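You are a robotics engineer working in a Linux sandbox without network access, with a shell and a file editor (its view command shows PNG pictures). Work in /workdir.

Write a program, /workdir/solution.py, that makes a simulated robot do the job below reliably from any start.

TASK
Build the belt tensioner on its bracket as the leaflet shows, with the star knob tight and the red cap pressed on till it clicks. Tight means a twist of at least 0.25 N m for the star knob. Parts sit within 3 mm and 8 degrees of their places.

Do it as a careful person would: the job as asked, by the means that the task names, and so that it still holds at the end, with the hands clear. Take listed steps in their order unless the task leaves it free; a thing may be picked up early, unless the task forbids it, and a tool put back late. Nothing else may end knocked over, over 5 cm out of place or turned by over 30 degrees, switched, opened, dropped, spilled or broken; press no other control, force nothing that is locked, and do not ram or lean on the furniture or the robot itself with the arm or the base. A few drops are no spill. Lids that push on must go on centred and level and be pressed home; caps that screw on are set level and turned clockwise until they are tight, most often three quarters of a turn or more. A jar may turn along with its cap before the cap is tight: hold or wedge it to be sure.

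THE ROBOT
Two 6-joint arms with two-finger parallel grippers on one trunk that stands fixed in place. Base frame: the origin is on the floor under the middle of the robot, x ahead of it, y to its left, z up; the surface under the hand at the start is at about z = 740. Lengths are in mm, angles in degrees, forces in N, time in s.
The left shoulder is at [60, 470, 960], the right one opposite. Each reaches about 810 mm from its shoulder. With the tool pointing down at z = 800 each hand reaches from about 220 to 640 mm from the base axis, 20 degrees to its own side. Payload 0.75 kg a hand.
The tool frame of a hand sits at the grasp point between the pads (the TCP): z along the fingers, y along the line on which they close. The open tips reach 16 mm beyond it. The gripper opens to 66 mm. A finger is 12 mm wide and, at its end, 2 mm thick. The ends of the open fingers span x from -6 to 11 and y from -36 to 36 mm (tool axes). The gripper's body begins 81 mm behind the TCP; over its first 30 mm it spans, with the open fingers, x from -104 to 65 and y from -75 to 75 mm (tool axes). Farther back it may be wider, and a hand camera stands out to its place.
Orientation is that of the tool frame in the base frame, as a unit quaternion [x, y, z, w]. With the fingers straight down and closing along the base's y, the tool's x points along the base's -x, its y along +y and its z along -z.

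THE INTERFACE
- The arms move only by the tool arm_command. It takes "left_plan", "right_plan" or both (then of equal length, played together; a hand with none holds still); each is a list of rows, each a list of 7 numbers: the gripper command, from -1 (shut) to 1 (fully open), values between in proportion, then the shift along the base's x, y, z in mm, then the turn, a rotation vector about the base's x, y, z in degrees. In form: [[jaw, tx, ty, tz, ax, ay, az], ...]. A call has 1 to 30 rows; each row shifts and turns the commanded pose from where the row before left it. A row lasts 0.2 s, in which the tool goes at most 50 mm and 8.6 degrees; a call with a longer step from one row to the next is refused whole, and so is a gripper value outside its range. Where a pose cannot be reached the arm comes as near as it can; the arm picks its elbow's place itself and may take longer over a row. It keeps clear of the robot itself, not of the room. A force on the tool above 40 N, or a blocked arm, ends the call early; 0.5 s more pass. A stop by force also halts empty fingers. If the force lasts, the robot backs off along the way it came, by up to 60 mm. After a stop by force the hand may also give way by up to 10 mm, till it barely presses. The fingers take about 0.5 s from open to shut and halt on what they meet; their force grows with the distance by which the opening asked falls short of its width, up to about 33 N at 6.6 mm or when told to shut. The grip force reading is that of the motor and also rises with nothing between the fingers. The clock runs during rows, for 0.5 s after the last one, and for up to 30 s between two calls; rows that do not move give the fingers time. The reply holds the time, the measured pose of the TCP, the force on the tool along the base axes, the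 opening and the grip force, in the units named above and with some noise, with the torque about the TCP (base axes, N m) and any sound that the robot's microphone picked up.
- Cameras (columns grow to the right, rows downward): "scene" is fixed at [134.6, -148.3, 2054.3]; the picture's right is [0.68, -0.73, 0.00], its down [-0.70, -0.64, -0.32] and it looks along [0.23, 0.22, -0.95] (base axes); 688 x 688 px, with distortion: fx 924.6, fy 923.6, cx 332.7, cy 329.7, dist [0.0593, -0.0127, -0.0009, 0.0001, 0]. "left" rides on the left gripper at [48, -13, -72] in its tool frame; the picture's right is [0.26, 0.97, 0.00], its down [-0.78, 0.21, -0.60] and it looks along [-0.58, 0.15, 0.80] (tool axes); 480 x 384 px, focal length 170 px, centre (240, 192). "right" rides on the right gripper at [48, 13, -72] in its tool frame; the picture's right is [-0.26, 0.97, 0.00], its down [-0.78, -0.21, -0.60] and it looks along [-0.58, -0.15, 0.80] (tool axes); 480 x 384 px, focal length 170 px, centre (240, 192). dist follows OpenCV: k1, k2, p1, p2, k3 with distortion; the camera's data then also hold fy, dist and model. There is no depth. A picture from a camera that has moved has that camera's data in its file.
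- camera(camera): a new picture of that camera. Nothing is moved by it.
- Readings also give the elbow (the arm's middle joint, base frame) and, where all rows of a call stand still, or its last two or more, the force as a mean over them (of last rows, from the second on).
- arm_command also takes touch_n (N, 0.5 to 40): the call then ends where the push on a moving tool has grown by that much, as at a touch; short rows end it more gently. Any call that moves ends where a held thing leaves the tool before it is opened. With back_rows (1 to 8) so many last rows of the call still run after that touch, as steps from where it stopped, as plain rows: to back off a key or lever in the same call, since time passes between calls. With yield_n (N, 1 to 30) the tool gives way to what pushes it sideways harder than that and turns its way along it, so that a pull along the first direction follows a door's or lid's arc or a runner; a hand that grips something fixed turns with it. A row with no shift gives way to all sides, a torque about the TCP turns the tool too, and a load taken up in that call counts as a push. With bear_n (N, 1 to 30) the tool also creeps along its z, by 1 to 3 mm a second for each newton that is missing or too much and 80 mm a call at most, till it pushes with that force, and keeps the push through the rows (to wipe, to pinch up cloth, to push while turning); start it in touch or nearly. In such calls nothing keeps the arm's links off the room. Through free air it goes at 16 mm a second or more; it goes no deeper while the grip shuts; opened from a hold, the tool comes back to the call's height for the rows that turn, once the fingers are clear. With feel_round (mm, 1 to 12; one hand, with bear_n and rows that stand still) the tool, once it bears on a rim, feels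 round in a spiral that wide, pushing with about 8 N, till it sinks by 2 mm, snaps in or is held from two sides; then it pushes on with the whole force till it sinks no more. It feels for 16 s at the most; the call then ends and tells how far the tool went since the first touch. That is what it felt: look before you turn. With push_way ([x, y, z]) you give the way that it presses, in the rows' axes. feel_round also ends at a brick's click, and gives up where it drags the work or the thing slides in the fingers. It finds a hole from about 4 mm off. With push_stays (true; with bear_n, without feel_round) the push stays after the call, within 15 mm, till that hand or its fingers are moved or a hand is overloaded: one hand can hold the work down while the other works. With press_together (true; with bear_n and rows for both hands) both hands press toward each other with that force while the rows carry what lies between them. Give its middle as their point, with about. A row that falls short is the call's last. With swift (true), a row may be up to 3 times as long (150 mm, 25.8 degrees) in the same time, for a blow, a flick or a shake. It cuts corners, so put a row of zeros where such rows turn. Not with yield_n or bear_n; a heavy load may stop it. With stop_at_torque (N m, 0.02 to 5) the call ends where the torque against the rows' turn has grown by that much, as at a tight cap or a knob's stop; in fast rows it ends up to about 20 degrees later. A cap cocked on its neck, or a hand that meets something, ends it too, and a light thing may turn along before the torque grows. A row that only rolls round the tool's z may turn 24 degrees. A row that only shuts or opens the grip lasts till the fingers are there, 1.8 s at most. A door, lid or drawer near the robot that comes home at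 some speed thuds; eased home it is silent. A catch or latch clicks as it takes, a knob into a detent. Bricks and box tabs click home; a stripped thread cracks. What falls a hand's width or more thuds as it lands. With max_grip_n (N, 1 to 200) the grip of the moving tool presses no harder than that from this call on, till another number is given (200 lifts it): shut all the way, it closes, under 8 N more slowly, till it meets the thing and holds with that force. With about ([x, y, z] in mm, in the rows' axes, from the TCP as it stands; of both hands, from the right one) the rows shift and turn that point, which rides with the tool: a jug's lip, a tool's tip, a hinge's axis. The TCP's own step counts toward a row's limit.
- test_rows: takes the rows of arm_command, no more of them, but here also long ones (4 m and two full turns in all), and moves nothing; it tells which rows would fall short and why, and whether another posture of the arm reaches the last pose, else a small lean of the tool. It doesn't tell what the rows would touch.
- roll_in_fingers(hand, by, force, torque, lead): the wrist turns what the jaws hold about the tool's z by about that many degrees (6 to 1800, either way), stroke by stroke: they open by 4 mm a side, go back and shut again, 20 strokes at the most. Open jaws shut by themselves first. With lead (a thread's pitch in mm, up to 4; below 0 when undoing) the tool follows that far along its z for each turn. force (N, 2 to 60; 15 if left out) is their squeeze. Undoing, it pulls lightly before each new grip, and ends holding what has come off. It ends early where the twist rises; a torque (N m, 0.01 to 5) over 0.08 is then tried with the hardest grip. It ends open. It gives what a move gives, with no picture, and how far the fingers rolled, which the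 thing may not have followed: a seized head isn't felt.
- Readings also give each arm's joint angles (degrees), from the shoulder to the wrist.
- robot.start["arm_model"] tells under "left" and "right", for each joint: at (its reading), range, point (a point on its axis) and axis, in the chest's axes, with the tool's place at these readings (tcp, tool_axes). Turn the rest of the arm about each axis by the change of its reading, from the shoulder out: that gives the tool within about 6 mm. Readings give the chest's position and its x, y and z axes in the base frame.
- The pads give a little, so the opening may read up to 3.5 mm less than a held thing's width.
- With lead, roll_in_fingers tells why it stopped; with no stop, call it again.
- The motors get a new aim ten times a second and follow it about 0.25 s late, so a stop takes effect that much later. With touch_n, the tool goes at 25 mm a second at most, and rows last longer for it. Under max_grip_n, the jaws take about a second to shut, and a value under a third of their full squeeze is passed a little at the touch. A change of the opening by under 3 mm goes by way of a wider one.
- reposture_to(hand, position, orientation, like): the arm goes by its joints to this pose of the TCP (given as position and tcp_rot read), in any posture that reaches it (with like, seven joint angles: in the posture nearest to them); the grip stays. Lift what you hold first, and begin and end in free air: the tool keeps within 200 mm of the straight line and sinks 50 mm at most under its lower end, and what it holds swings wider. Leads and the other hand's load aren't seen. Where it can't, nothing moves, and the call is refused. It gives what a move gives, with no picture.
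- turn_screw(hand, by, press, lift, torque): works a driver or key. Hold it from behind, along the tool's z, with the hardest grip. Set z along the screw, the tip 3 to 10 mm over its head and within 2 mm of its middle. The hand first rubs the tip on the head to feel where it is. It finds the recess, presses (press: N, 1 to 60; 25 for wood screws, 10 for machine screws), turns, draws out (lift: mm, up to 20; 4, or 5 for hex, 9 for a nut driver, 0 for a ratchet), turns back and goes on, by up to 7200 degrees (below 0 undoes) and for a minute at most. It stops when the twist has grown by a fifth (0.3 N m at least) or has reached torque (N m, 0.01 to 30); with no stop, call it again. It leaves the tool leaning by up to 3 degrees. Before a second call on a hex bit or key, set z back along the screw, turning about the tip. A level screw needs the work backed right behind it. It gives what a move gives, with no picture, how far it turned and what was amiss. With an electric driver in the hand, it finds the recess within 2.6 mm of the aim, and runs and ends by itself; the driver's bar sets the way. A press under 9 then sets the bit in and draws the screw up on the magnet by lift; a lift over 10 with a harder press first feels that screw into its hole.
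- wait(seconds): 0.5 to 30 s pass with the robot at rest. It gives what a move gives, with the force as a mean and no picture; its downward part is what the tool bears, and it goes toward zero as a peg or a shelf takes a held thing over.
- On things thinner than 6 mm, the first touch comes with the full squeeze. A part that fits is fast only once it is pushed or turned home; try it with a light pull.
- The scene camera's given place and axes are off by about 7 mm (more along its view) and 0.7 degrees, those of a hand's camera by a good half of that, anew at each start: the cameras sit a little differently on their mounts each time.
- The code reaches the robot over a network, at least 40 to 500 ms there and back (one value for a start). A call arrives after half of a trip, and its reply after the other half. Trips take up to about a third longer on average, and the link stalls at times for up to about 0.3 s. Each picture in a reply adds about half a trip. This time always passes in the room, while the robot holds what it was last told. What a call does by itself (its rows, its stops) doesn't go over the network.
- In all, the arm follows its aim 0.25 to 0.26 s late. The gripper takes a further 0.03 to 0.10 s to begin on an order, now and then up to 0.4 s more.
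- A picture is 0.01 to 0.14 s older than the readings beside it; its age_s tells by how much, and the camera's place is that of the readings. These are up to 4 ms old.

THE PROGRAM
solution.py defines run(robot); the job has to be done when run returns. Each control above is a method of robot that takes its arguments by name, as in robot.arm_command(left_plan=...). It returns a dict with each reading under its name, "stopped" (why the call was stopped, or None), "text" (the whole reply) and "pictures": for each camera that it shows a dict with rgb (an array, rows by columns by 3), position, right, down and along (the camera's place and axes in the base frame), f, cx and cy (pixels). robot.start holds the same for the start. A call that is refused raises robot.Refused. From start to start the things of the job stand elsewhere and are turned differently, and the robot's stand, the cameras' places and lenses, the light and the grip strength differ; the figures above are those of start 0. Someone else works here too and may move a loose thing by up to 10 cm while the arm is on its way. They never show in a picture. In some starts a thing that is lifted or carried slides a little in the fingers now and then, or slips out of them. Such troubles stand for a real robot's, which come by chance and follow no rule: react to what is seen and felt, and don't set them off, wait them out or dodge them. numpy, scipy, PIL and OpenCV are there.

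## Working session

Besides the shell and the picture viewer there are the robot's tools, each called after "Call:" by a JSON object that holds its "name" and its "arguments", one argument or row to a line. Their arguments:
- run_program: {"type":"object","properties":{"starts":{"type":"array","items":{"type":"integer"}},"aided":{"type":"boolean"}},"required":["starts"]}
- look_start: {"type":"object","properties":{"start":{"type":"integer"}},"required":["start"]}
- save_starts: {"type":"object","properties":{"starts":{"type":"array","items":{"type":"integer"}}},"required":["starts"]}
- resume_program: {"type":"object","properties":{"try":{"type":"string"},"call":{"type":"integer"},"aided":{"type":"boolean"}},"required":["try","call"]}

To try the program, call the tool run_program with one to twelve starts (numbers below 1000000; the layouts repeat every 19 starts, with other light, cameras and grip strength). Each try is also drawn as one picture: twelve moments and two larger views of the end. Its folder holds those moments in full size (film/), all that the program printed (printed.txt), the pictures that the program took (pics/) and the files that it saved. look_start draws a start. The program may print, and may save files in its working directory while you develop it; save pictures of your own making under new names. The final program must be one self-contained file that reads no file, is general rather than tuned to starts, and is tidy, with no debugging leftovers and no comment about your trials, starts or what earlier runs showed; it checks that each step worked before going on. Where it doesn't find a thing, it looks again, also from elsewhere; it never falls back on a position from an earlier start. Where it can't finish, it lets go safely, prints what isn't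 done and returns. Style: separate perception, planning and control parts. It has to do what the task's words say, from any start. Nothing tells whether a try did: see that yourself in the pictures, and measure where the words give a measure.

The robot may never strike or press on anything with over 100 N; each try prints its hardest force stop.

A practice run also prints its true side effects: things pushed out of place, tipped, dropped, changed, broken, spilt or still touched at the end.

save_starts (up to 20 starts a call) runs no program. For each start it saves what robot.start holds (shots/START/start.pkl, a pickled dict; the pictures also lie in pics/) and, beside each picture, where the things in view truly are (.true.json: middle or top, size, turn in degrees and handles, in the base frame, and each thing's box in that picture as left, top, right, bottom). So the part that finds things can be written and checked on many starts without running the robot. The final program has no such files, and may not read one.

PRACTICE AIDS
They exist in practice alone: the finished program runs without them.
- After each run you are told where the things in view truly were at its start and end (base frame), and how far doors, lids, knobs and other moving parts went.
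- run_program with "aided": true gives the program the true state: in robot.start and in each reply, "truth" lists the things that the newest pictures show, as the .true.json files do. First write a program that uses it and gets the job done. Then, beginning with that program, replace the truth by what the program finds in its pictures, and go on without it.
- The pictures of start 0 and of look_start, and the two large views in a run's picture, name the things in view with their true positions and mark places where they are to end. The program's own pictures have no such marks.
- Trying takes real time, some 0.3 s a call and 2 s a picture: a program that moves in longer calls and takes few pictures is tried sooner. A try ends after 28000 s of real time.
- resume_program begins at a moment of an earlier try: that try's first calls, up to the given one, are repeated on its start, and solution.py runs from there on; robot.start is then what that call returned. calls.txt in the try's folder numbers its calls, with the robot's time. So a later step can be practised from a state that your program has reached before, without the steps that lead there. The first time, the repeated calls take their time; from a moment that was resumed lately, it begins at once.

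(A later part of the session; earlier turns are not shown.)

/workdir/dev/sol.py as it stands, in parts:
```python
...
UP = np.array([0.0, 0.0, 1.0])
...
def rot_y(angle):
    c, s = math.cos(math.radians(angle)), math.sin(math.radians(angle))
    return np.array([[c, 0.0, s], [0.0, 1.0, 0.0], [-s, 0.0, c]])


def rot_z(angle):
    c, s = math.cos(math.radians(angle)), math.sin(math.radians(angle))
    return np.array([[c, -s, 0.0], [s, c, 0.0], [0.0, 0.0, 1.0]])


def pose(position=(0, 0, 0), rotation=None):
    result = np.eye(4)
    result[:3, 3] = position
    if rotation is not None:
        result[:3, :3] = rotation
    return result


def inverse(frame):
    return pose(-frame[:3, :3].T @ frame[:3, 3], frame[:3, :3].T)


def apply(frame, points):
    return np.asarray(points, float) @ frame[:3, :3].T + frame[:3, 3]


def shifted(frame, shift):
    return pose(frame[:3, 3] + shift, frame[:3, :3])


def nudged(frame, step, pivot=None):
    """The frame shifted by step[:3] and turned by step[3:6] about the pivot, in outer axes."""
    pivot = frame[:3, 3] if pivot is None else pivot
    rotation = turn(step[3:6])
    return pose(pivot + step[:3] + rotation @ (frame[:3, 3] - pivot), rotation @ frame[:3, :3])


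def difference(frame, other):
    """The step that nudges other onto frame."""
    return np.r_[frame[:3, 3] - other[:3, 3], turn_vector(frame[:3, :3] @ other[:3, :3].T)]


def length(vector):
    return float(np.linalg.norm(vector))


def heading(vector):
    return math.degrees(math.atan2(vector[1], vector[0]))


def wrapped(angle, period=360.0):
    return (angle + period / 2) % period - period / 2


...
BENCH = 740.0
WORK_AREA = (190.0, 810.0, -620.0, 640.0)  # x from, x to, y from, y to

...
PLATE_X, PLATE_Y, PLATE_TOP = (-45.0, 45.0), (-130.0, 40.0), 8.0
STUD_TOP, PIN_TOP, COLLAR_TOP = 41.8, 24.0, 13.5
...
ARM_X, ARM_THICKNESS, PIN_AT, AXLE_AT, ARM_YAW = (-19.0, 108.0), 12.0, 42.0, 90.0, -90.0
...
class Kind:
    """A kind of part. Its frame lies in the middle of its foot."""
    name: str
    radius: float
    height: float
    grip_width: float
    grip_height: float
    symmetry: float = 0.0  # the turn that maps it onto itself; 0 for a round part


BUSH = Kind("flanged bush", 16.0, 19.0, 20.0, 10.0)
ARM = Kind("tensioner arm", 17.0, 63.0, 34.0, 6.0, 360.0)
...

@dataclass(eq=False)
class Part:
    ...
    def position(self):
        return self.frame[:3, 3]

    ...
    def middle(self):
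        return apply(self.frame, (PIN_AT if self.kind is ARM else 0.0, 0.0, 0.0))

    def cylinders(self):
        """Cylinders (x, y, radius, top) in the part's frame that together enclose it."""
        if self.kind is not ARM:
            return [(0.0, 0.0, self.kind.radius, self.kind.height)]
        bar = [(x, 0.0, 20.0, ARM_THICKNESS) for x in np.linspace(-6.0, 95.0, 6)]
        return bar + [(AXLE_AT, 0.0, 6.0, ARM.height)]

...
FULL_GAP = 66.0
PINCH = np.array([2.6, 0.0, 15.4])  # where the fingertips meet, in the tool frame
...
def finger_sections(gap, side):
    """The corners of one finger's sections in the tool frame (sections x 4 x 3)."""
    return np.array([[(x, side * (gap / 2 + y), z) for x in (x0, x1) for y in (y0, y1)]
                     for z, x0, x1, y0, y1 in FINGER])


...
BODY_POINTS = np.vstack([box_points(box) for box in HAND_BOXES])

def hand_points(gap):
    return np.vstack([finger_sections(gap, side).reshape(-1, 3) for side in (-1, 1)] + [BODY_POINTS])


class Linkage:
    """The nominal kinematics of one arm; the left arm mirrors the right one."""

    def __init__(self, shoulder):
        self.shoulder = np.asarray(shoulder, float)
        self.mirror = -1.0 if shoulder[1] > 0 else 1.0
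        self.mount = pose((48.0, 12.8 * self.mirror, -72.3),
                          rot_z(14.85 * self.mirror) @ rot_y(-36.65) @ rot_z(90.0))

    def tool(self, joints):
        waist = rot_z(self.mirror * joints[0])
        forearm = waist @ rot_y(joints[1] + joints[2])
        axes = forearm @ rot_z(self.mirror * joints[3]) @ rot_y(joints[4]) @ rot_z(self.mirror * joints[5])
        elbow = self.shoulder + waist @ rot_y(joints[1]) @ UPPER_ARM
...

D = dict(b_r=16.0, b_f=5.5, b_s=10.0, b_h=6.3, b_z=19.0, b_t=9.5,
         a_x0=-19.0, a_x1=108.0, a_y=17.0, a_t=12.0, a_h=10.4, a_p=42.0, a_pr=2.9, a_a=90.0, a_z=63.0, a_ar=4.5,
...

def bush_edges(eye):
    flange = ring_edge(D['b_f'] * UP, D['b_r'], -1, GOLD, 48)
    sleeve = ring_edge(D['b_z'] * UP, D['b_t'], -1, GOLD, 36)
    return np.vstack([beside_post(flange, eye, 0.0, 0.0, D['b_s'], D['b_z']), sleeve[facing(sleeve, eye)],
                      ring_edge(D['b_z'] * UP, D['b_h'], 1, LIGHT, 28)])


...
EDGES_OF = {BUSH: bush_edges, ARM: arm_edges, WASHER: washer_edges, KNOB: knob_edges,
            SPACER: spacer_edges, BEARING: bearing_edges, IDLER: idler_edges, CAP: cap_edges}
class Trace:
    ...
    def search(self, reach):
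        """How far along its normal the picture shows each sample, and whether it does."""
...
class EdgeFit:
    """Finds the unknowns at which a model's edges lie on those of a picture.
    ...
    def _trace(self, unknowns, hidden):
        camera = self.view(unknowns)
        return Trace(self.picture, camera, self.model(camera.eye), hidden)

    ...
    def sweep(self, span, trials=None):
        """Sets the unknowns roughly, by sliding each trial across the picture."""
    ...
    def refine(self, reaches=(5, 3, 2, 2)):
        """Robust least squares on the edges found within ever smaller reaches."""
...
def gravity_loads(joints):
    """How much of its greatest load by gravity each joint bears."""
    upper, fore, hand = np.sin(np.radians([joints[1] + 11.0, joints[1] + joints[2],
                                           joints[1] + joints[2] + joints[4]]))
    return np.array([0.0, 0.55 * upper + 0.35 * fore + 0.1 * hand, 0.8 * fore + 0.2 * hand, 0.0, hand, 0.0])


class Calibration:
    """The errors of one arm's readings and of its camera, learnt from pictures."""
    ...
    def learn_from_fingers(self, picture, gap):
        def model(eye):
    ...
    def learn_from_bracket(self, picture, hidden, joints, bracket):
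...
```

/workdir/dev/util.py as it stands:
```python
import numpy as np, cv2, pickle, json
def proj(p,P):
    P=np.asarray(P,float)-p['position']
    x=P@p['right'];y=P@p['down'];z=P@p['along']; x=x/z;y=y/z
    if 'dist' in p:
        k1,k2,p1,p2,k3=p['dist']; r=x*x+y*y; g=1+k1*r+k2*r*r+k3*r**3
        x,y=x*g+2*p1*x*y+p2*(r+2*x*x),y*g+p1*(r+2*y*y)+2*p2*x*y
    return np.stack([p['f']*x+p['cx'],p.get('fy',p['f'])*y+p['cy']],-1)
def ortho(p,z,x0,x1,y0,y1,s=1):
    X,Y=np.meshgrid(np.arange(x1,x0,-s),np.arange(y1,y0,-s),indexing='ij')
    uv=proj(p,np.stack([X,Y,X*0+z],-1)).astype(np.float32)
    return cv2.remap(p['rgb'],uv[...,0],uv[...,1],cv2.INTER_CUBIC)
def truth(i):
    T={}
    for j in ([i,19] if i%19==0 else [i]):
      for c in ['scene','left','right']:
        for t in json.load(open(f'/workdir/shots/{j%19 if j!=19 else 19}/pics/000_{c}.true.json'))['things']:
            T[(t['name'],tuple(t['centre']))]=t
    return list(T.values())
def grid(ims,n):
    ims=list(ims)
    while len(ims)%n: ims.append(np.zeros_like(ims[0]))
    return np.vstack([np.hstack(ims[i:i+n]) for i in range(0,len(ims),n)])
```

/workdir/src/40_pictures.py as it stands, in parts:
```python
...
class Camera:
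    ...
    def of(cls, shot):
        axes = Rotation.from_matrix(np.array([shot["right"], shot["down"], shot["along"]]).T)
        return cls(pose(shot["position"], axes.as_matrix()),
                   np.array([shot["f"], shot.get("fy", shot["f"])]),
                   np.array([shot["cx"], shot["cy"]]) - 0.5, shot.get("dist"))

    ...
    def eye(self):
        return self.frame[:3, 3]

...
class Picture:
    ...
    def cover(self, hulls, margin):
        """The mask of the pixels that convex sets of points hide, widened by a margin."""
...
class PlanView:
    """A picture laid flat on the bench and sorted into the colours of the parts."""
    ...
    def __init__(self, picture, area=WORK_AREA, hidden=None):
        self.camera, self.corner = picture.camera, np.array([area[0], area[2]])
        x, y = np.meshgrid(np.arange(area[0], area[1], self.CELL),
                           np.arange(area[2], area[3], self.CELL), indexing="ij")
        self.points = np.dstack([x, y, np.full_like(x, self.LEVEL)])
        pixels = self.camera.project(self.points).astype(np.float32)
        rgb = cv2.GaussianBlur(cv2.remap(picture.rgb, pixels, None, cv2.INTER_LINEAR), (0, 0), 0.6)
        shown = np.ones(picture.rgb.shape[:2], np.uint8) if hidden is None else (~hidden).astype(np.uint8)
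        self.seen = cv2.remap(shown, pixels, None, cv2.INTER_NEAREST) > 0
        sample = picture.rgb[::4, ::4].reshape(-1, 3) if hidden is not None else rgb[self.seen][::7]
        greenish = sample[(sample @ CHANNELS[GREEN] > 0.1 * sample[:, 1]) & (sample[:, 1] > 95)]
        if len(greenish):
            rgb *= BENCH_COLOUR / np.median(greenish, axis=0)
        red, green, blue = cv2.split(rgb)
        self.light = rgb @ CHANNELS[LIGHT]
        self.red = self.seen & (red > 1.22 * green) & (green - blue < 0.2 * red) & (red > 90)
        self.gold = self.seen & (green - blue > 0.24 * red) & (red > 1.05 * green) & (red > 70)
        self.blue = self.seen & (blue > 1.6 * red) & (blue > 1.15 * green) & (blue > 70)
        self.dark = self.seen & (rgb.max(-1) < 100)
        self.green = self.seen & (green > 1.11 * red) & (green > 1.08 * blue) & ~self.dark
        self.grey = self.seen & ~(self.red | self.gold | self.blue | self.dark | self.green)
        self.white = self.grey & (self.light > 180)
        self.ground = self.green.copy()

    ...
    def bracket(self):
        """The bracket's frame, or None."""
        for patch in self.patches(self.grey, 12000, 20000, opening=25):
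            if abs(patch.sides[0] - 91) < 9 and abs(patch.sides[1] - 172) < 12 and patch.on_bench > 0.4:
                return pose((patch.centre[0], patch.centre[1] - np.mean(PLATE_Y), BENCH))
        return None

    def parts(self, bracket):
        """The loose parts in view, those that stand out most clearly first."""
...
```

```bash
cd /workdir && python3 - <<'EOF'
s=open('src/45_edges.py').read()
a=s.index('D = dict('); b=s.index('def bush_edges')
s=s[:a]+'''D = dict(b_r=16.0, b_f=5.5, b_s=9.5, b_h=6.0, b_z=19.0, b_t=8.9,
         a_x0=-19.0, a_x1=108.0, a_y=17.15, a_t=12.0, a_h=9.6, a_p=42.0, a_pr=2.05, a_a=90.0, a_z=60.5, a_ar=4.5,
         w_r=17.0, w_z=8.0, w_h=4.4, k_r=17.0, k_l=1.85, k_z=21.0, k_b=12.0, k_h=4.0, s_r=9.5, s_z=10.0, s_h=6.4,
         e_r=15.6, e_o=13.0, e_i=9.0, e_h=6.35, e_z=10.6, e_y=10.6, i_r=28.0, i_z=30.0, i_p=16.3, c_r=13.0, c_z=15.0)


'''+s[b:]
open('src/45_edges.py','w').write(s)
s=open('src/20_things.py').read()
s=s.replace('''    grip_height: float
''','''    grip_height: float
    grip_depth: float  # how far up the fingers the grip lies
''')
a=s.index('BUSH = Kind'); b=s.index('@dataclass(eq=False)')
s=s[:a]+'''BUSH = Kind("flanged bush", 16.0, 19.0, 19.0, 12.5, 3.0)
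ARM = Kind("tensioner arm", 17.0, 63.0, 34.0, 6.5, 2.5, 360.0)
WASHER = Kind("clamp washer", 17.0, 8.0, 34.0, 4.5, 1.0)
KNOB = Kind("star knob", 18.5, 23.0, 31.0, 17.0, 5.0, 60.0)
SPACER = Kind("axle spacer", 9.5, 10.0, 19.0, 5.5, 1.5)
BEARING = Kind("sealed bearing", 16.0, 10.0, 32.0, 5.5, 1.5)
IDLER = Kind("flanged idler", 28.0, 30.0, 56.0, 28.5, 10.0)
CAP = Kind("retaining cap", 13.0, 15.0, 26.0, 8.5, 4.0)


'''+s[b:]
open('src/20_things.py','w').write(s)
s=open('src/30_robot.py').read()
s=s.replace('''def hand_points(gap):
    return np.vstack([finger_sections(gap, side).reshape(-1, 3) for side in (-1, 1)] + [BODY_POINTS])
''','''def hand_points(gap):
    return np.vstack([finger_sections(gap, side).reshape(-1, 3) for side in (-1, 1)] + [BODY_POINTS])


def finger_hulls(tool, gap):
    return [apply(tool, np.vstack(pair)) for side in (-1, 1)
            for pair in zip(finger_sections(gap, side), finger_sections(gap, side)[1:])]


def tool_at(point, lean, yaw, depth=0.0):
    """The tool's pose with its fingers level on both sides of a point, which lies that deep in them.

    The camera is on the side that yaw points to; a positive lean brings it over the point.
    """
    axes = rot_z(yaw) @ rot_y(180.0 - lean) @ rot_z(180.0)
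    return pose(point - axes @ (PINCH - depth * UP), axes)
''')
open('src/30_robot.py','w').write(s)
s=open('src/40_pictures.py').read()
s=s.replace("(red > 1.05 * green) & (red > 70)","(red > 0.97 * green) & (red > 70)")
open('src/40_pictures.py','w').write(s)
s=open('src/20_things.py').read()
s=s.replace("(190.0, 810.0, -620.0, 640.0)","(190.0, 790.0, -620.0, 640.0)")
open('src/20_things.py','w').write(s)
EOF
cat > src/55_sight.py <<'EOF'
# =====================================================================================
# Perception: what is known of the bench, and what a hand's picture adds to it
# =====================================================================================


class Bench:
    """The bracket, the loose parts and those already mounted."""

    def __init__(self):
        self.bracket = None
        self.loose = []
        self.mounted = []

    def others(self, *left_out):
        return [part for part in self.loose + self.mounted if part not in left_out]

    def posts(self, *left_out):
        """Upright cylinders (x, y, radius, top) that enclose everything on the bench."""
        posts = [(*apply(part.frame, (x, y, 0.0))[:2], radius, part.position[2] + top)
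                 for part in self.others(*left_out) for x, y, radius, top in part.cylinders()]
        if self.bracket is not None:
            plate = [(x, y, 20.0, PLATE_TOP + 3) for x in (-30, 0, 30) for y in np.linspace(-115, 25, 6)]
            posts += [(*self.bracket[:2, 3] + (x, y), radius, BENCH + top) for x, y, radius, top in
                      plate + [(0.0, 0.0, 6.0, STUD_TOP), (0.0, -PIN_AT, 7.0, PIN_TOP)]]
        return np.array(posts).reshape(-1, 4)


class Sight:
    """One picture of a hand's camera."""

    def __init__(self, picture, calibration, joints, gap):
        self.picture, self.calibration, self.joints, self.gap = picture, calibration, joints, gap
        self._place_camera()

    def _place_camera(self):
        self.tool = self.calibration.tool(self.joints)
        self.picture.camera = self.calibration.camera(self.tool)

    def hidden(self, parts=(), margin=2):
        hulls = [hull for part in parts for hull in part.hulls()]
        return self.picture.cover(finger_hulls(self.tool, self.gap) + hulls, margin)

    def gauge_fingers(self):
        seen = self.calibration.learn_from_fingers(self.picture, self.gap)
        self._place_camera()
        return seen

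    def gauge_bracket(self, bracket, hiding=()):
        seen = self.calibration.learn_from_bracket(self.picture, self.hidden(hiding, 4), self.joints, bracket)
        self._place_camera()
        return seen

    def measure(self, part, spread, span=0, yaws=(0.0,), hiding=()):
        """The part's frame as the picture shows it, or None; spread is how far off it may be."""
        camera, pivot = self.picture.camera, part.middle + part.kind.grip_height * UP

        def view(step):
            return replace(camera, frame=inverse(nudged(part.frame, step, pivot)) @ camera.frame)

        spread = np.array(spread, float)
        fit = EdgeFit(self.picture, self.hidden(hiding), EDGES_OF[part.kind], view,
                      np.diag(spread ** 2) if spread.ndim == 1 else spread @ spread.T)
        if span:
            fit.sweep(span, [np.r_[np.zeros(5), yaw] for yaw in yaws])
        fit.refine()
        return nudged(part.frame, fit.unknowns, pivot) if fit.support > 0.55 and fit.matched > 18 else None

    def survey(self, bracket):
        """The loose parts that show round the hand."""
        x, y = self.tool[:2, 3]
        area = (max(WORK_AREA[0], x - 170), min(WORK_AREA[1], x + 170), y - 170, y + 170)
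        return PlanView(self.picture, area, self.hidden(margin=4)).parts(bracket)
EOF
cat > src/60_planning.py <<'EOF'
# =====================================================================================
# Planning
# =====================================================================================

JOINT_LOW = np.array([-75.0, -60.0, 24.0, -100.0, 13.0, -171.0])
JOINT_HIGH = np.array([100.0, 67.0, 160.0, 100.0, 120.0, 171.0])
JOINT_EASE = np.array([5.0, 5.0, 22.0, 25.0, 14.0, 10.0])  # closer than this to a limit costs
PARK = np.array([-10.0, -10.0, 100.0, 0.0, 90.0])
RAISE = np.array([0.0, -1.0, 0.3, 0.0, 0.7, 0.0])  # lifts the hand by about 8 mm
LEANS = (0, 8, 15, 21, 27, 32, 36, -10, -20, -30, -38, -44)
BEST_LEAN = 24.0  # the camera looks straight down on the fingertips
LOOK_HEIGHT = 50.0


def clearance(points, posts):
    """The least distance of any of the points from the posts."""
    if not len(posts):
        return math.inf
    aside = np.linalg.norm(points[:, None, :2] - posts[:, :2], axis=2) - posts[:, 2]
    return float(np.maximum(aside, points[:, None, 2] - posts[:, 3]).min())


def posture_cost(joints):
    """Zero for an easy posture, infinite for one that the arm cannot take."""
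    if joints is None:
        return math.inf
    margins = np.minimum(joints - JOINT_LOW, JOINT_HIGH - joints)
    return math.inf if margins.min() < 0 else 3 * float((np.maximum(0, 1 - margins / JOINT_EASE) ** 2).sum())


def crowding_cost(tool, gap, posts):
    """Zero where the hand has ample room, infinite where it would touch something."""
    body = apply(tool, BODY_POINTS)
    room = min(clearance(apply(tool, hand_points(gap)), posts), clearance(body, posts) - 4,
               body[:, 2].min() - BENCH - 4)
    return math.inf if room < 2 else 4 * max(0.0, 1 - room / 14) ** 2


def opening_for(kind):
    return min(FULL_GAP, kind.grip_width + 18.0)


@dataclass
class Grip:
    """A way to hold a part: yaw is the tool's turn in the part's frame."""
    hand: "Hand"
    kind: Kind
    lean: float
    yaw: float

    def tool(self, frame):
        point = np.array([ARM_GRIP_AT if self.kind is ARM else 0.0, 0.0, self.kind.grip_height])
        return frame @ tool_at(point, self.lean, self.yaw, self.kind.grip_depth)

    def rate(self, frame, posts, rise):
        """The cost of holding the part at that frame and of coming down to it, and the joints."""
        tool = self.tool(frame)
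        joints = self.hand.calibration.joints(tool)
        cost = posture_cost(joints)
        if cost < math.inf:
            above = self.hand.calibration.joints(shifted(tool, rise * UP))
            cost += 0.3 * posture_cost(above)
            if cost < math.inf and abs(above - joints).max() < 60:
                return cost + crowding_cost(tool, opening_for(self.kind), posts), joints
        return math.inf, joints


@dataclass
class Transfer:
    grip: Grip
    goal: np.ndarray
    cost: float


def grip_yaws(kind):
    return {ARM: range(0, 360, 180), KNOB: range(0, 360, 60)}.get(kind, range(0, 360, 12))


def best_transfer(hands, part, goal, pick_posts, goal_posts, rise):
    """The cheapest way to carry a part to its goal in one grip, or None."""
    best, yaws = None, grip_yaws(part.kind)
    for hand, lean in itertools.product(hands, LEANS):
        toll = (abs(lean - BEST_LEAN) / 30) ** 1.5 + (0.0 if hand.at_work else 0.3)
        if best and toll > best.cost:
            continue
        grips = [Grip(hand, part.kind, lean, yaw) for yaw in yaws]
        picks = [(*grip.rate(part.frame, pick_posts, LOOK_HEIGHT), grip) for grip in grips]
        picks = [pick for pick in picks if pick[0] < math.inf]
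        if not picks:
            continue
        if part.kind is not ARM:
            grips = [Grip(hand, part.kind, lean, yaw) for yaw in grip_yaws(BUSH)]
        places = [(*grip.rate(goal, goal_posts, rise), grip) for grip in grips]
        for (first, start, grip), (second, end, placed) in itertools.product(picks, places):
            if second < math.inf and (part.kind is not ARM or placed is grip):
                cost = toll + first + 1.5 * second + abs(end - start).max() / 250
                if not best or cost < best.cost:
                    best = Transfer(grip, goal @ pose(rotation=rot_z(placed.yaw - grip.yaw)), cost)
    return best


def free_spots(part, posts):
    """Frames on bare bench where the part could be put down, the roomiest and handiest first."""
    spots = []
    for x, y in itertools.product(np.arange(290.0, 520.0, 25.0), np.arange(-300.0, 301.0, 25.0)):
        for yaw in range(0, 360, 30) if part.kind is ARM else (0,):
            frame = pose((x, y, BENCH), rot_z(yaw)) @ pose((-ARM_GRIP_AT if part.kind is ARM else 0, 0, 0))
            feet = np.array([apply(frame, (cx, cy, 0.0)) for cx, cy, _, _ in part.cylinders()])
            room = clearance(feet, posts) - part.kind.radius
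            if room > 22:
                spots.append((room, frame))
    return spots


def plan_transfer(hands, bench, part, goal, rise):
    """The next carry that brings a part nearer its goal: straight there, or to a spot on the bench."""
    pick_posts = bench.posts(part)
    goal_posts = pick_posts[(np.linalg.norm(pick_posts[:, :2] - goal[:2, 3], axis=1) > 4)
                            & (pick_posts[:, 3] > goal[2, 3] + 12)]
    best = best_transfer(hands, part, goal, pick_posts, goal_posts, rise)
    if best and best.cost < 3.0:
        return best
    spots = free_spots(part, pick_posts)
    nearest = [min(hands, key=lambda hand: hand.distance(place)) for place in (part.middle, goal[:3, 3])]

    def awkwardness(spot):
        middle = Part(part.kind, spot[1]).middle
        return sum(((hand.distance(middle) - 540) / 70) ** 2 for hand in nearest) - min(spot[0], 50) / 10

    for _, spot in sorted(spots, key=awkwardness)[:90 if part.kind is ARM else 6]:
        onward = best_transfer(hands, Part(part.kind, spot), goal, pick_posts, goal_posts, rise)
        if not onward or (best and onward.cost + 1.5 > best.cost):
            continue
        first = best_transfer(hands, part, spot, pick_posts, pick_posts, LOOK_HEIGHT)
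        if first and (not best or 0.6 * first.cost + onward.cost + 1.5 < best.cost):
            best = replace(first, cost=0.6 * first.cost + onward.cost + 1.5)
    return best


def plan_route(hand, goal, posts):
    """Joint waypoints that take the hand, and what it holds, over everything to the goal."""
    points = hand_points(FULL_GAP)
    if hand.held:
        points = np.vstack([points] + Part(hand.held.kind, hand.hold).hulls())

    def room(joints):
        placed = apply(hand.calibration.tool(joints), points)
        return min(clearance(placed, posts), placed[:, 2].min() - BENCH)

    far = abs(goal - hand.joints).max() > 8
    wanted = 45.0 if far else min(20.0, room(hand.joints) - 1, room(goal) - 1)
    count = int(abs(goal - hand.joints).max() / 4) + 3
    for first, last in sorted(itertools.product((0, 4, 8, 13, 19), repeat=2), key=sum):
        route = [hand.joints + first * RAISE, goal + last * RAISE, goal]
        if all(room(joints) >= wanted for joints in np.linspace(route[0], route[1], count)):
            break
    return route


def plan_view(hand, point, posts, lean=BEST_LEAN, aside=None):
    """Joints for an easy posture with the fingertips at a point, or None."""
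    outward = heading(point - hand.linkage.shoulder)
    options = []
    for tilt, turned in itertools.product(LEANS, range(-180, 180, 15)):
        tool = tool_at(point, tilt, outward + turned)
        joints = hand.calibration.joints(tool)
        cost = posture_cost(joints)
        if cost < math.inf:
            detour = abs(joints - hand.joints).max() / 200 if aside is None else abs(wrapped(turned - aside)) / 30
            options.append((cost + detour + abs(tilt - lean) / 15 + crowding_cost(tool, FULL_GAP, posts), joints))
    cost, joints = min(options, key=lambda option: option[0], default=(math.inf, None))
    return joints if cost < math.inf else None
EOF
sed -i 's/^ARM_X, ARM_THICKNESS, PIN_AT.*/ARM_X, ARM_THICKNESS, ARM_YAW = (-19.0, 108.0), 12.0, -90.0\nPIN_AT, ARM_GRIP_AT, AXLE_AT = 42.0, 54.0, 90.0/' src/20_things.py
sed -i 's/(PIN_AT if self.kind is ARM else 0.0, 0.0, 0.0)/(ARM_GRIP_AT if self.kind is ARM else 0.0, 0.0, 0.0)/' src/20_things.py
cat > src/70_control.py <<'EOF'
# =====================================================================================
# Control
# =====================================================================================

DROOP = np.array([0.0, 1.4, 0.7, 0.0, 0.3, 0.0])  # how far joints hang behind their command
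STICTION = np.array([0.1, 0.8, 0.35, 0.12, 0.22, 0.12])  # and how far friction holds them back
ROW_SHIFT, ROW_TURN, MOST_ROWS = 46.0, 8.2, 30


class Trouble(Exception):
    """A step did not work."""


class Hand:
    """One arm with its gripper and camera. Moves are queued as rows and then sent."""

    def __init__(self, robot, name):
        self.robot, self.name = robot, name
        shoulder = np.add(robot.start["arm_model"][name]["point"][1], robot.start["chest position"])
        self.linkage = Linkage(shoulder.round())
        self.calibration = Calibration(self.linkage, Camera.of(robot.start["pictures"][name]))
        self.calibrated = self.pressing = False
        self.at_work = True
        self.held = self.hold = None  # the part in the fingers, and its frame in the tool's
        self.jaw, self.rows = 1.0, []
        self.misreading, self.drag, self.bias = np.zeros(6), np.zeros(6), np.zeros(6)
        self._read(robot.start)
        self._assume_command()

    @property
    def tool(self):
        return self.calibration.tool(self.joints)

    def distance(self, point):
        return length((point - self.linkage.shoulder)[:2])

    def _read(self, reply):
        self.reading = pose(reply[f"{self.name}_position"],
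                            Rotation.from_quat(reply[f"{self.name}_tcp_rot"]).as_matrix())
        self.gap = reply[f"{self.name}_finger_gap"]
        self.joints = np.delete(reply[f"{self.name}_joint angles"], 2)
        self._locate()

    def _locate(self):
        joints = self.linkage.joints(nudged(self.reading, self.misreading))
        if joints is not None and abs(joints - self.joints).max() < 10:
            self.joints = joints
        self.aim = self.joints
        if self.held:
            self.held.frame = self.tool @ self.hold

    def _lead(self, joints):
        return joints - DROOP * gravity_loads(joints) + STICTION * self.drag

    def _assume_command(self):
        self.drag = np.zeros(6)
        self.command = self._lead(self.joints) + self.bias

    def look(self):
        picture = Picture(self.robot.camera(camera=self.name)["pictures"][self.name])
        self.misreading = difference(picture.camera.frame @ inverse(self.linkage.mount), self.reading)
        self._locate()
        return Sight(picture, self.calibration, self.joints, self.gap)

    def _queue_command(self, command, pace):
        for count in itertools.count(1):
            tools = [self.linkage.tool(joints) for joints in np.linspace(self.command, command, count + 1)]
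            steps = np.array([difference(after, before) for before, after in zip(tools, tools[1:])])
            if (np.linalg.norm(steps.reshape(-1, 2, 3), axis=2) < (pace, ROW_TURN)).all():
                break
        if abs(steps).max() > 0.005:
            self.rows += [[self.jaw, *step] for step in steps.tolist()]
            self.command = command

    def queue(self, joints, pace=ROW_SHIFT):
        """Queues a move to the given joint readings, first taking up the joints' friction."""
        if not self.rows and not self.pressing:
            self.bias = self.command - self._lead(self.joints)
        change = joints - self.aim
        self.drag = np.where(abs(change) > 0.03, np.sign(change), self.drag)
        self._queue_command(self._lead(self.aim) + self.bias, ROW_SHIFT)
        self._queue_command(self._lead(joints) + self.bias, pace)
        self.aim = joints

    def queue_line(self, tool, pace=ROW_SHIFT):
        """Queues a straight move of the tool."""
        start = self.calibration.tool(self.aim)
        way = difference(tool, start)
        count = int(max(length(way[:3]) / 25, length(way[3:]) / 8)) + 1
        route = [self.calibration.joints(nudged(start, way * step / count)) for step in range(1, count + 1)]
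        if any(joints is None or abs(joints[5]) > 174.5 or abs(joints - self.aim).max() > 120 for joints in route):
            raise Trouble("the hand cannot go straight there")
        for joints in route:
            self.queue(joints, pace)

    def queue_gap(self, gap, rows=1):
        self.jaw = float(np.clip(2 * gap / FULL_GAP - 1, -1.0, 1.0))
        self.queue_rest(rows)

    def queue_rest(self, rows):
        self.rows += [[self.jaw] + [0.0] * 6 for _ in range(rows)]

    def send(self, **options):
        """Plays the queued rows and gives the last reply."""
        if not self.rows:
            self.queue_rest(1)
        rows, self.rows = self.rows, []
        for first in range(0, len(rows), MOST_ROWS):
            reply = self.robot.arm_command(**{f"{self.name}_plan": rows[first:first + MOST_ROWS]}, **options)
            self._read(reply)
            if reply["stopped"] or any("out of reach" in key for key in reply):
                self._assume_command()
                break
        return reply

    def travel(self, joints, posts):
        for waypoint in plan_route(self, joints, posts):
            self.queue(waypoint)
        self.send()
        if abs(joints - self.joints).max() > 6:
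            raise Trouble(f"the {self.name} arm was stopped on its way")

    def settle(self, tool, tolerance, pace=ROW_SHIFT, tries=4):
        """Moves straight to a pose, again and again till the tool is there."""
        for _ in range(tries):
            self.queue_line(tool, pace)
            self.send()
            if length(tool[:3, 3] - self.tool[:3, 3]) < tolerance:
                return True
        return False

    def trim(self, tool, point):
        """A small move that brings a point of the tool over its place, by the least sticky joints."""
        here = self.tool
        at = pose(point)
        jacobian = np.array([difference(self.calibration.tool(self.joints + step) @ at, here @ at) / 0.01
                             for step in 0.01 * np.eye(6)]).T
        weights = 1 / np.array([0.05, 0.05, 2.0, 1.0, 1.0, 1.0]) ** 2
        reluctance = np.diag(1 / np.array([1.0, 0.03, 1.0, 0.05, 0.05, 0.05]) ** 2)
        change = np.linalg.solve(jacobian.T * weights @ jacobian + reluctance,
                                 jacobian.T * weights @ difference(tool @ at, here @ at))
        self.queue(self.joints + change)
        self.send()
EOF
cat > dev/hook.py <<'EOF'
# ---- development hook
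import pickle, io, base64, time, traceback, zlib
np.set_printoptions(linewidth=200, suppress=True, precision=2)
LOG = []; FITS = []
class Proxy:
    def __init__(s, r): s.r = r; s.start = r.start; s.Refused = r.Refused; s.n = globals().get('FIRST_CALL', 0); s.t0 = time.time(); s.truth = None; s.last = r.start
    def __getattr__(s, name):
        def call(**k):
            o = getattr(s.r, name)(**k); s.n += 1
            H = {h.name: dict(command=h.command.copy(), aim=h.aim.copy(), drag=h.drag.copy(), pressing=h.pressing, errors=h.calibration.errors.copy()) for h in JOB.hands} if 'JOB' in globals() else {}
            LOG.append((s.n, name, k, o, H))
            if 'truth' in o: s.truth = o['truth']
            if 'left_position' in o: s.last = o
            ex = {a: b for a, b in o.items() if not a.startswith(('left_', 'right_', 'chest', 'text', 'truth', 'pict', 'time_s', 'taken')) and 'allow' not in a and b is not None}
            if ex: print('  !', s.n, name, ex)
            return o
        return call
class _P(pickle.Pickler):
    def persistent_id(s, o):
        if isinstance(o, Proxy): return ('robot', '')
        if isinstance(o, Kind): return ('kind', o.name)
        if isinstance(o, type) and o.__module__ == Kind.__module__ and globals().get(o.__name__) is o: return ('class', o.__name__)
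class _U(pickle.Unpickler):
    def persistent_load(s, p):
        return ROBOT if p[0] == 'robot' else globals()[p[1]] if p[0] == 'class' else [k for k in EDGES_OF if k.name == p[1]][0]
def freeze(o):
    f = io.BytesIO(); _P(f).dump(o); return f.getvalue()
def thaw(b): return _U(io.BytesIO(b)).load()
SNAPS = {}
def snapshot(tag):
    SNAPS[ROBOT.n] = freeze(JOB); print(f'== call {ROBOT.n} real {time.time() - ROBOT.t0:.0f}s: {tag}')
def note(*a): print(f'[{ROBOT.n}]', *[round(x, 2) if isinstance(x, float) else x for x in a])
def truth_of(name):
    return [(t['centre'], t['foot_top_z'], t['yaw'], t['tilt']) for t in (ROBOT.truth or []) if t['name'] == name]
_refine = EdgeFit.refine
def _logged(s, *a, **k):
    _refine(s, *a, **k); tr = s._trace(s.unknowns, s.hidden); off, ok = tr.search(2) if len(tr.points) else (np.zeros(0), np.zeros(0, bool)); c = s.view(s.unknowns)
    FITS.append(dict(n=ROBOT.n, model=s.model.__name__, pixels=tr.pixels, off=off, ok=ok, matched=s.matched, shown=s.shown, hidden=np.packbits(s.hidden), view=c.frame, focal=c.focal, centre=c.centre, camera=s.picture.camera.frame, sd=np.sqrt(np.diag(s.covariance))))
    return s
EdgeFit.refine = _logged
def run(robot):
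    global ROBOT, JOB
    ROBOT = Proxy(robot); LOG.append((ROBOT.n, 'start', {}, robot.start, {}))
    try:
        JOB = thaw(zlib.decompress(base64.b64decode(STATE))) if 'STATE' in globals() else Job(ROBOT)
        globals().get('experiment', Job.run)(JOB)
    except Exception:
        traceback.print_exc(file=__import__('sys').stdout)
    finally:
        snapshot('end'); pickle.dump(dict(log=LOG, fits=FITS, snaps=SNAPS), open('log.pkl', 'wb'))
    if globals().get('QUIET', True): print(' ' * 3000)
EOF
cat > dev/build.py <<'EOF'
"""build.py [--final] [--resume RUN CALL] [extra files]"""
import glob,sys,re,pickle,base64,zlib
def source(): return '\n\n'.join(open(f).read() for f in sorted(glob.glob('/workdir/src/*.py')))
if __name__=='__main__':
    s=source(); a=sys.argv[1:]; hook=open('/workdir/dev/hook.py').read()
    open('/workdir/dev/sol.py','w').write(s+'\n\n'+hook)
    if a[:1]==['--final']:
        s=''.join(l for l in s.splitlines(True) if not re.match(r'\s*(note|snapshot)\(',l))
    else:
        s+='\n\n'+hook
        if a[:1]==['--resume']:
            run=glob.glob(f'/workdir/runs/{int(a[1]):03d}_*')[0]; n=int(a[2]); a=a[3:]
            s+=f'\nFIRST_CALL = {n}\nSTATE = {base64.b64encode(zlib.compress(pickle.load(open(run+"/log.pkl","rb"))["snaps"][n]))!r}\n'
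        for extra in a: s+='\n\n'+open(extra).read()
    compile(s,'solution.py','exec'); open('/workdir/solution.py','w').write(s)
EOF
```

```text
(no output)
```

```bash
cd /workdir && cat > src/80_job.py <<'EOF'
# =====================================================================================
# The job
# =====================================================================================

AXLE_TOP = COLLAR_TOP + ARM.height


@dataclass(frozen=True)
class Step:
    """A part goes down a post; the heights are those of its foot over the bench."""
    kind: Kind
    on_axle: bool
    seat: float
    let_go: float

    @property
    def entry(self):
        return AXLE_TOP if self.on_axle else STUD_TOP


STEPS = (Step(BUSH, False, 8.0, 8.0), Step(ARM, False, 13.5, 13.5), Step(WASHER, False, 27.0, 27.0),
         Step(KNOB, False, 35.0, 40.0), Step(SPACER, True, 25.5, 25.5), Step(BEARING, True, 35.5, 35.5),
         Step(IDLER, True, 35.5, 35.5), Step(BEARING, True, 55.5, 65.0), Step(CAP, True, 65.5, 65.5))


class Job:
    def __init__(self, robot):
        self.robot = robot
        self.hands = [Hand(robot, name) for name in ("left", "right")]
        self.bench = Bench()

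    def park(self, hand):
        if hand.at_work:
            hand.queue_gap(FULL_GAP, 0)
            hand.travel(np.r_[PARK, hand.joints[5]], self.bench.posts())
            hand.at_work = False

    def engage(self, hand):
        for other in self.hands:
            if other is not hand:
                self.park(other)
        hand.at_work = True
        if not hand.calibrated:
            self.calibrate(hand)

    def survey(self):
        for hand in self.hands:
            self.park(hand)
        view = PlanView(Picture(self.robot.camera(camera="scene")["pictures"]["scene"]))
        if self.bench.bracket is None:
            self.bench.bracket = view.bracket()
        self.bench.loose = view.parts(self.bench.bracket)
        note('bracket', self.bench.bracket[:3, 3], [(p.kind.name, p.middle[:2]) for p in self.bench.loose])

    def calibrate(self, hand):
        bracket, posts = self.bench.bracket, self.bench.posts()
        middle = apply(bracket, (0.0, np.mean(PLATE_Y), 0.0))
        inward = np.r_[(hand.linkage.shoulder - middle)[:2], 0.0] / hand.distance(middle)
        beyond = max(0.0, hand.distance(middle) - 660.0)
        seen = 0
        for back, height, lean, aside, gap in ((30.0, 100.0, -15.0, 180.0, 34.0), (20.0, 80.0, 27.0, 60.0, FULL_GAP),
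                                               (60.0, 150.0, 20.0, 20.0, 48.0), (0.0, 70.0, 27.0, 20.0, FULL_GAP)):
            joints = plan_view(hand, middle + (beyond + back) * inward + height * UP, posts, lean, aside)
            if joints is None:
                continue
            hand.queue_gap(gap, 0)
            hand.travel(joints, posts)
            sight = hand.look()
            fingers = sight.gauge_fingers()
            seen += sight.gauge_bracket(bracket, self.bench.mounted) and fingers
            note('calibrate', hand.name, fingers, seen, joints, hand.joints - joints, FITS[-1]['matched'], FITS[-1]['shown'])
        note(hand.calibration.errors)
        if seen < 2:
            raise Trouble(f"the {hand.name} hand does not see the bracket")
        hand.calibrated = True

    def locate(self, hand, part, span):
        yaws = {KNOB: (-15.0, 0.0, 15.0, 30.0), ARM: (-5.0, 0.0, 5.0)}.get(part.kind, (0.0,))
        spread = (15.0, 15.0, 1.0, 0.2, 0.2, 20.0 if part.kind.symmetry else 0.01)
        frame = hand.look().measure(part, spread, span, yaws)
        note('locate', part.kind.name, FITS[-1]['matched'], FITS[-1]['shown'], None if frame is None else (frame[:3, 3], difference(frame, part.frame)), truth_of(part.kind.name))
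        if frame is None:
            self.bench.loose.remove(part)
            raise Trouble(f"the {part.kind.name} is not where it was seen")
        part.frame = pose(frame[:3, 3], rot_z(heading(frame[:3, 0])))

    def check_hold(self, hand, sight):
        frame = sight.measure(hand.held, (3.0, 3.0, 1.5, 2.0, 2.0, 3.0 if hand.held.kind.symmetry else 0.01), 12)
        note('hold', FITS[-1]['matched'], FITS[-1]['shown'], None if frame is None else difference(frame, hand.held.frame), FITS[-1]['sd'])
        if frame is None:
            raise Trouble(f"the {hand.held.kind.name} is not in the fingers")
        hand.hold, hand.held.frame = inverse(sight.tool) @ frame, frame

    def pick(self, part, grip):
        hand, posts = grip.hand, self.bench.posts()
        hand.queue_gap(FULL_GAP, 0)
        above = (ARM_THICKNESS if part.kind is ARM else part.kind.height) - part.kind.grip_height + part.kind.grip_depth + 12
        hand.travel(hand.calibration.joints(shifted(grip.tool(part.frame), above * UP)), posts)
        self.locate(hand, part, 12)
        hand.queue_gap(opening_for(part.kind), 0)
        tool = grip.tool(part.frame)
        hand.settle(shifted(tool, (above - 5) * UP), 2.5)
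        hand.settle(tool, 1.0, pace=10)
        note('at grip', difference(hand.tool, tool))
        hand.queue_gap(0.0, 2)
        hand.send()
        note('closed', hand.gap, ROBOT.last[hand.name + '_gripper_force'], difference(hand.tool, tool))
        if abs(hand.gap - part.kind.grip_width + 1.5) > 5:
            raise Trouble(f"the fingers missed the {part.kind.name}")
        hand.held, hand.hold = part, inverse(hand.tool) @ part.frame
        self.bench.loose.remove(part)
        hand.queue_line(shifted(tool, 35 * UP), 15)
        hand.send()
        self.check_hold(hand, hand.look())

    def tool_for(self, hand, goal, height):
        return shifted(goal, (BENCH + height - goal[2, 3]) * UP) @ inverse(hand.hold)

    def release(self, hand, rise):
        part = hand.held
        hand.held = None
        hand.queue(hand.joints)
        hand.queue_gap(opening_for(part.kind), 2)
        hand.queue_line(shifted(hand.tool, rise * UP), 15)
        hand.queue_gap(FULL_GAP)
        hand.send()
        hand.pressing = False

    def put_down(self, hand, spot):
        part = hand.held
        hand.travel(hand.calibration.joints(self.tool_for(hand, spot, 20.0)), self.bench.posts())
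        hand.settle(self.tool_for(hand, spot, 6.0), 3.0)
        hand.queue_line(self.tool_for(hand, spot, -4.0), 4)
        hand.pressing = True
        hand.send()
        note('put down', part.position)
        self.release(hand, 40.0)
        part.frame = pose(np.r_[part.position[:2], BENCH], rot_z(heading(part.frame[:3, 0])))
        self.bench.loose.insert(0, part)

    def place_of(self, step):
        if step.on_axle:
            arm = next(part for part in self.bench.mounted if part.kind is ARM)
            x, y, _ = apply(arm.frame, (AXLE_AT, 0.0, ARM.height))
        else:
            x, y, _ = self.bench.bracket[:3, 3]
        return pose((x, y, BENCH + step.seat), rot_z(ARM_YAW))

    def take_aim(self, hand, step):
        sight = hand.look()
        seen = sight.gauge_bracket(self.bench.bracket, self.bench.mounted + [hand.held])
        note('bracket', seen, FITS[-1]['matched'], FITS[-1]['shown'], difference(sight.tool @ hand.hold, hand.held.frame))
        hand.held.frame = sight.tool @ hand.hold
        self.check_hold(hand, sight)
        if step.on_axle:
            arm = next(part for part in self.bench.mounted if part.kind is ARM)
            frame = sight.measure(arm, (1.0, 1.0, 0.3, 0.2, 0.2, 1.0), hiding=self.bench.mounted[2:] + [hand.held])
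            note('arm', FITS[-1]['matched'], FITS[-1]['shown'], None if frame is None else difference(frame, arm.frame))
            if frame is not None:
                arm.frame = frame

    def seat(self, hand, step, goal):
        part = hand.held
        hand.travel(hand.calibration.joints(self.tool_for(hand, goal, step.entry + 18)), self.bench.posts())
        self.take_aim(hand, step)
        goal = pose(self.place_of(step)[:3, 3], goal[:3, :3])
        hand.settle(self.tool_for(hand, goal, step.entry + 4), 1.5)
        self.take_aim(hand, step)
        goal = pose(self.place_of(step)[:3, 3], goal[:3, :3])
        for _ in range(5):
            note('off', difference(part.frame, goal))
            if length((part.position - goal[:3, 3])[:2]) < 0.3:
                break
            hand.trim(self.tool_for(hand, goal, step.entry + 3), hand.hold[:3, 3])
        snapshot('aligned')
        for height in (step.entry, step.entry - 4, step.entry - 10, step.let_go + 4, step.let_go, step.let_go - 4):
            if height < step.let_go - 4 or BENCH + height > part.position[2]:
                continue
            hand.queue_line(self.tool_for(hand, goal, height), 4)
            hand.pressing = True
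            hand.send()
            note('down', height - step.seat, difference(part.frame, goal), ROBOT.last[hand.name + '_force'])
        self.take_aim(hand, step)
        note(truth_of(part.kind.name))
        snapshot('down')
        if part.position[2] > BENCH + step.let_go + 4:
            raise Trouble("stuck")
        self.release(hand, step.entry - step.let_go + 20)
        part.frame = goal
        self.bench.mounted.append(part)
        sight = hand.look()
        sight.gauge_bracket(self.bench.bracket, self.bench.mounted)
        frame = sight.measure(part, (2, 2, 5, 0.5, 0.5, 3 if part.kind.symmetry else 0.01), 8)
        note('seated', FITS[-1]['matched'], FITS[-1]['shown'], None if frame is None else difference(frame, goal), truth_of(part.kind.name))
        if frame is not None and part.kind is ARM:
            part.frame = frame

    def fetch(self, step):
        """Gets the step's part into a hand that can mount it; gives the hand and the part's goal."""
        for _ in range(5):
            if not any(part.kind is step.kind for part in self.bench.loose):
                self.survey()
            part = next(part for part in self.bench.loose if part.kind is step.kind)
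            rise = step.entry + 18 - step.seat
            transfer = plan_transfer(self.hands, self.bench, part, self.place_of(step), rise)
            hand = transfer.grip.hand
            note('plan', step.kind.name, hand.name, transfer.grip.lean, transfer.grip.yaw, transfer.goal[:3, 3], transfer.cost)
            self.engage(hand)
            transfer = plan_transfer(self.hands, self.bench, part, self.place_of(step), rise)
            hand = transfer.grip.hand
            self.engage(hand)
            hand.travel(hand.calibration.joints(shifted(transfer.grip.tool(part.frame), LOOK_HEIGHT * UP)), self.bench.posts())
            try:
                self.locate(hand, part, 40)
            except Trouble:
                continue
            transfer = plan_transfer(self.hands, self.bench, part, self.place_of(step), rise)
            note('plan', step.kind.name, hand.name, transfer.grip.lean, transfer.grip.yaw, transfer.goal[:3, 3], transfer.cost)
            if transfer.grip.hand is not hand:
                continue
            self.pick(part, transfer.grip)
            if transfer.goal[2, 3] > BENCH + 1:
                return hand, transfer.goal
            self.put_down(hand, transfer.goal)

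    def run(self):
        if self.bench.bracket is None:
            self.survey()
        for step in STEPS[len(self.bench.mounted):]:
            snapshot(step.kind.name)
            hand, goal = self.fetch(step)
            self.seat(hand, step, goal)
            if step.kind is KNOB:
                break
EOF
python3 dev/build.py && cat > dev/test_plan.py <<'EOF'
import sys,time; sys.path.insert(0,'/workdir/dev')
import sol
from sol import *
from util import *
class R: pass
KN={k.name:k for k in EDGES_OF}
for i in map(int,sys.argv[1:]):
    r=R(); r.start=pickle.load(open(f'shots/{i}/start.pkl','rb')); job=Job(r)
    v=PlanView(Picture(r.start['pictures']['scene'])); b=v.bracket()
    if b is None: print(i,'no bracket'); continue
    P=v.parts(b); T=truth(i)
    for t in T:
        F=pose(t['centre'][:2]+[740],rot_z(t['yaw'])); k=KN[t['name']]
        job.bench.loose.append(Part(k,F@pose((-44.5 if k is ARM else 0,0,0))))
    d=np.median([p.position-q.position for p in P for q in job.bench.loose if q.kind is p.kind and length(p.position-q.position)<50],axis=0)
    job.bench.bracket=shifted(b,-d); print(i,job.bench.bracket[:3,3],end=' ')
    for step in STEPS:
        c=[p for p in job.bench.loose if p.kind is step.kind]; G=job.place_of(step)
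        if not c: job.bench.mounted.append(Part(step.kind,G)); continue
        p=c[0]; print('|',step.kind.name.split()[-1][:3],end=' ')
        for n in range(3):
            t=time.time(); tr=plan_transfer(job.hands,job.bench,p,G,step.entry+18-step.seat); t=time.time()-t
            if tr is None: print('NONE',end=' '); break
            for h in job.hands: h.at_work=h is tr.grip.hand
            print(f'{tr.grip.hand.name[0]}{tr.grip.lean}:{tr.cost:.1f}'+(f'({t:.0f}s)' if t>2 else ''),end=' '); p.frame=tr.goal
            if tr.goal[2,3]>741: break
        p.frame=G; job.bench.loose.remove(p); job.bench.mounted.append(p)
    print()
EOF
python3 dev/test_plan.py $(seq 0 18)
```

```text
0 [519.61 145.46 740.  ] | bus l27:0.1 | arm NONE | was l27:0.2 | kno l27:0.2 | spa l21:0.1 | bea l21:0.1 | idl NONE | bea r36:0.8 | cap r36:0.7 
1 [519.75 195.11 740.  ] | bus l27:0.2 | arm l27:0.8 | was l27:0.3 | kno l27:0.1 | spa l36:0.7 | bea l27:0.1 | idl r27:1.9 l27:0.4 | bea l27:0.2 | cap l36:4.0 
2 [569.25  94.53 740.  ] | bus l27:0.1 | arm NONE | was l27:0.2 | kno l27:0.2 | spa r36:0.7 | bea l32:0.6 | idl r36:0.8 | bea r36:0.5 | cap r36:0.3 
3 [519.53  -4.87 740.  ] | bus l27:0.2 | arm r27:0.5 | was l27:0.5 | kno l27:0.2 | spa NONE | bea r27:0.6 | idl r27:0.2 | bea r27:0.3 | cap r27:0.2 
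4 no bracket
5 [523.5   85.17 740.  ] | bus l27:0.1 | arm l27:0.7 | was l27:0.2 | kno l27:0.1 | spa l27:0.2 | bea r27:0.5 | idl r27:0.1 | bea r27:0.3 | cap r27:0.1 
6 no bracket
7 [ 520.08 -103.65  740.  ] | bus l27:1.7(4s) r27:0.4 | arm l15:2.2(3s) r27:0.5 | was r27:0.1 | kno r27:0.1 | spa r27:0.6 | bea r27:0.1 | idl r27:0.1 | bea r21:0.1 | cap r27:0.1 
8 [520.11  94.96 740.  ] | bus l27:0.2 | arm l27:1.8 l27:0.2 | was l27:0.1 | kno l27:0.1 | spa r36:3.6 | bea l27:0.6 | idl r27:0.5 | bea r27:0.2 | cap l27:0.5 
9 [519.61  -4.89 740.  ] | bus l27:0.1 | arm l27:2.2(2s) r27:0.4 | was l27:0.6 | kno l27:0.2 | spa r27:0.5 | bea r21:0.1 | idl r-44:6.9 r27:0.1 | bea r21:0.1 | cap r27:0.2 
10 [520.09  93.99 740.  ] | bus l36:0.4 | arm l27:0.2 | was l27:0.2 | kno l27:0.2 | spa l27:0.2 | bea l27:0.1 | idl r27:0.4 | bea r27:0.2 | cap r27:0.1 
11 [519.26  -4.63 740.  ] | bus r27:0.1 | arm l-20:3.0(3s) r27:0.4 | was l27:0.6 | kno l27:0.3 | spa r21:0.4 | bea r27:0.2 | idl r27:0.2 | bea r21:0.1 | cap l36:2.5(3s) r27:0.4 
12 [520.67 145.03 740.  ] | bus l27:0.3 | arm l27:0.5 | was l27:0.1 | kno l27:0.1 | spa r36:1.0 | bea l27:0.4 | idl l27:0.1 | bea r36:0.6 | cap r36:0.7 
13 no bracket
14 [519.33 143.99 740.  ] | bus l27:0.1 | arm l27:2.1(2s) l27:0.1 | was l27:0.1 | kno l21:0.1 | spa l27:0.1 | bea r36:0.7 | idl r36:0.4 | bea r36:0.6 | cap l27:0.4 
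15 no bracket
16 [518.37 193.58 740.  ] | bus l27:0.1 | arm l27:0.6 | was l27:0.1 | kno l27:0.2 | spa r-44:4.9 l27:0.4 | bea r27:1.8(2s) l27:0.4 | idl l27:0.1 | bea l27:0.1 | cap r27:1.9(3s) l21:0.4 
17 no bracket
18 [519.97 145.61 740.  ] | bus l36:1.3 | arm l27:0.6 | was l27:0.2 | kno l21:0.1 | spa l27:0.1 | bea l27:0.1 | idl l27:0.1 | bea r36:0.8 | cap l27:0.5 
```

Call:
{"name": "run_program", "arguments": {
  "starts": [1],
  "aided": true
}}

```text
start 1: the program ran to its end; ended at 143 s after 111 calls; force stops 0; side effects: tn knob is still touched; picture: runs/009_start1/film.png
truly, at the start (base frame, mm): flanged bush middle [392.0, 263.0, 750.0], turned 119.0 degrees; tensioner arm middle [573.0, 404.0, 771.0], turned 45.0 degrees; clamp washer middle [676.0, 212.0, 744.0], turned -52.0 degrees; axle spacer middle [370.0, -147.0, 745.0], turned 133.0 degrees; sealed bearing middle [434.0, -57.0, 745.0], turned -134.0 degrees; flanged idler middle [600.0, -150.0, 755.0], turned -53.0 degrees; sealed bearing middle [398.0, 165.0, 745.0], turned 81.0 degrees; star knob middle [552.0, 307.0, 752.0], turned 164.0 degrees; retaining cap middle [610.0, 95.0, 747.0], turned -53.0 degrees
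truly, at the end (base frame, mm): tensioner arm middle [521.0, 151.0, 787.0], turned -89.0 degrees; clamp washer middle [521.0, 195.0, 774.0], turned -74.0 degrees; axle spacer middle [370.0, -147.0, 745.0], turned 133.0 degrees; sealed bearing middle [434.0, -57.0, 745.0], turned -134.0 degrees; flanged idler middle [600.0, -150.0, 755.0], turned -53.0 degrees; sealed bearing middle [398.0, 165.0, 745.0], turned 81.0 degrees; star knob middle [552.0, 307.0, 752.0], turned 164.0 degrees; retaining cap middle [610.0, 95.0, 747.0], turned -53.0 degrees; leaflet middle [849.0, 82.0, 873.0], turned -88.0 degrees
```

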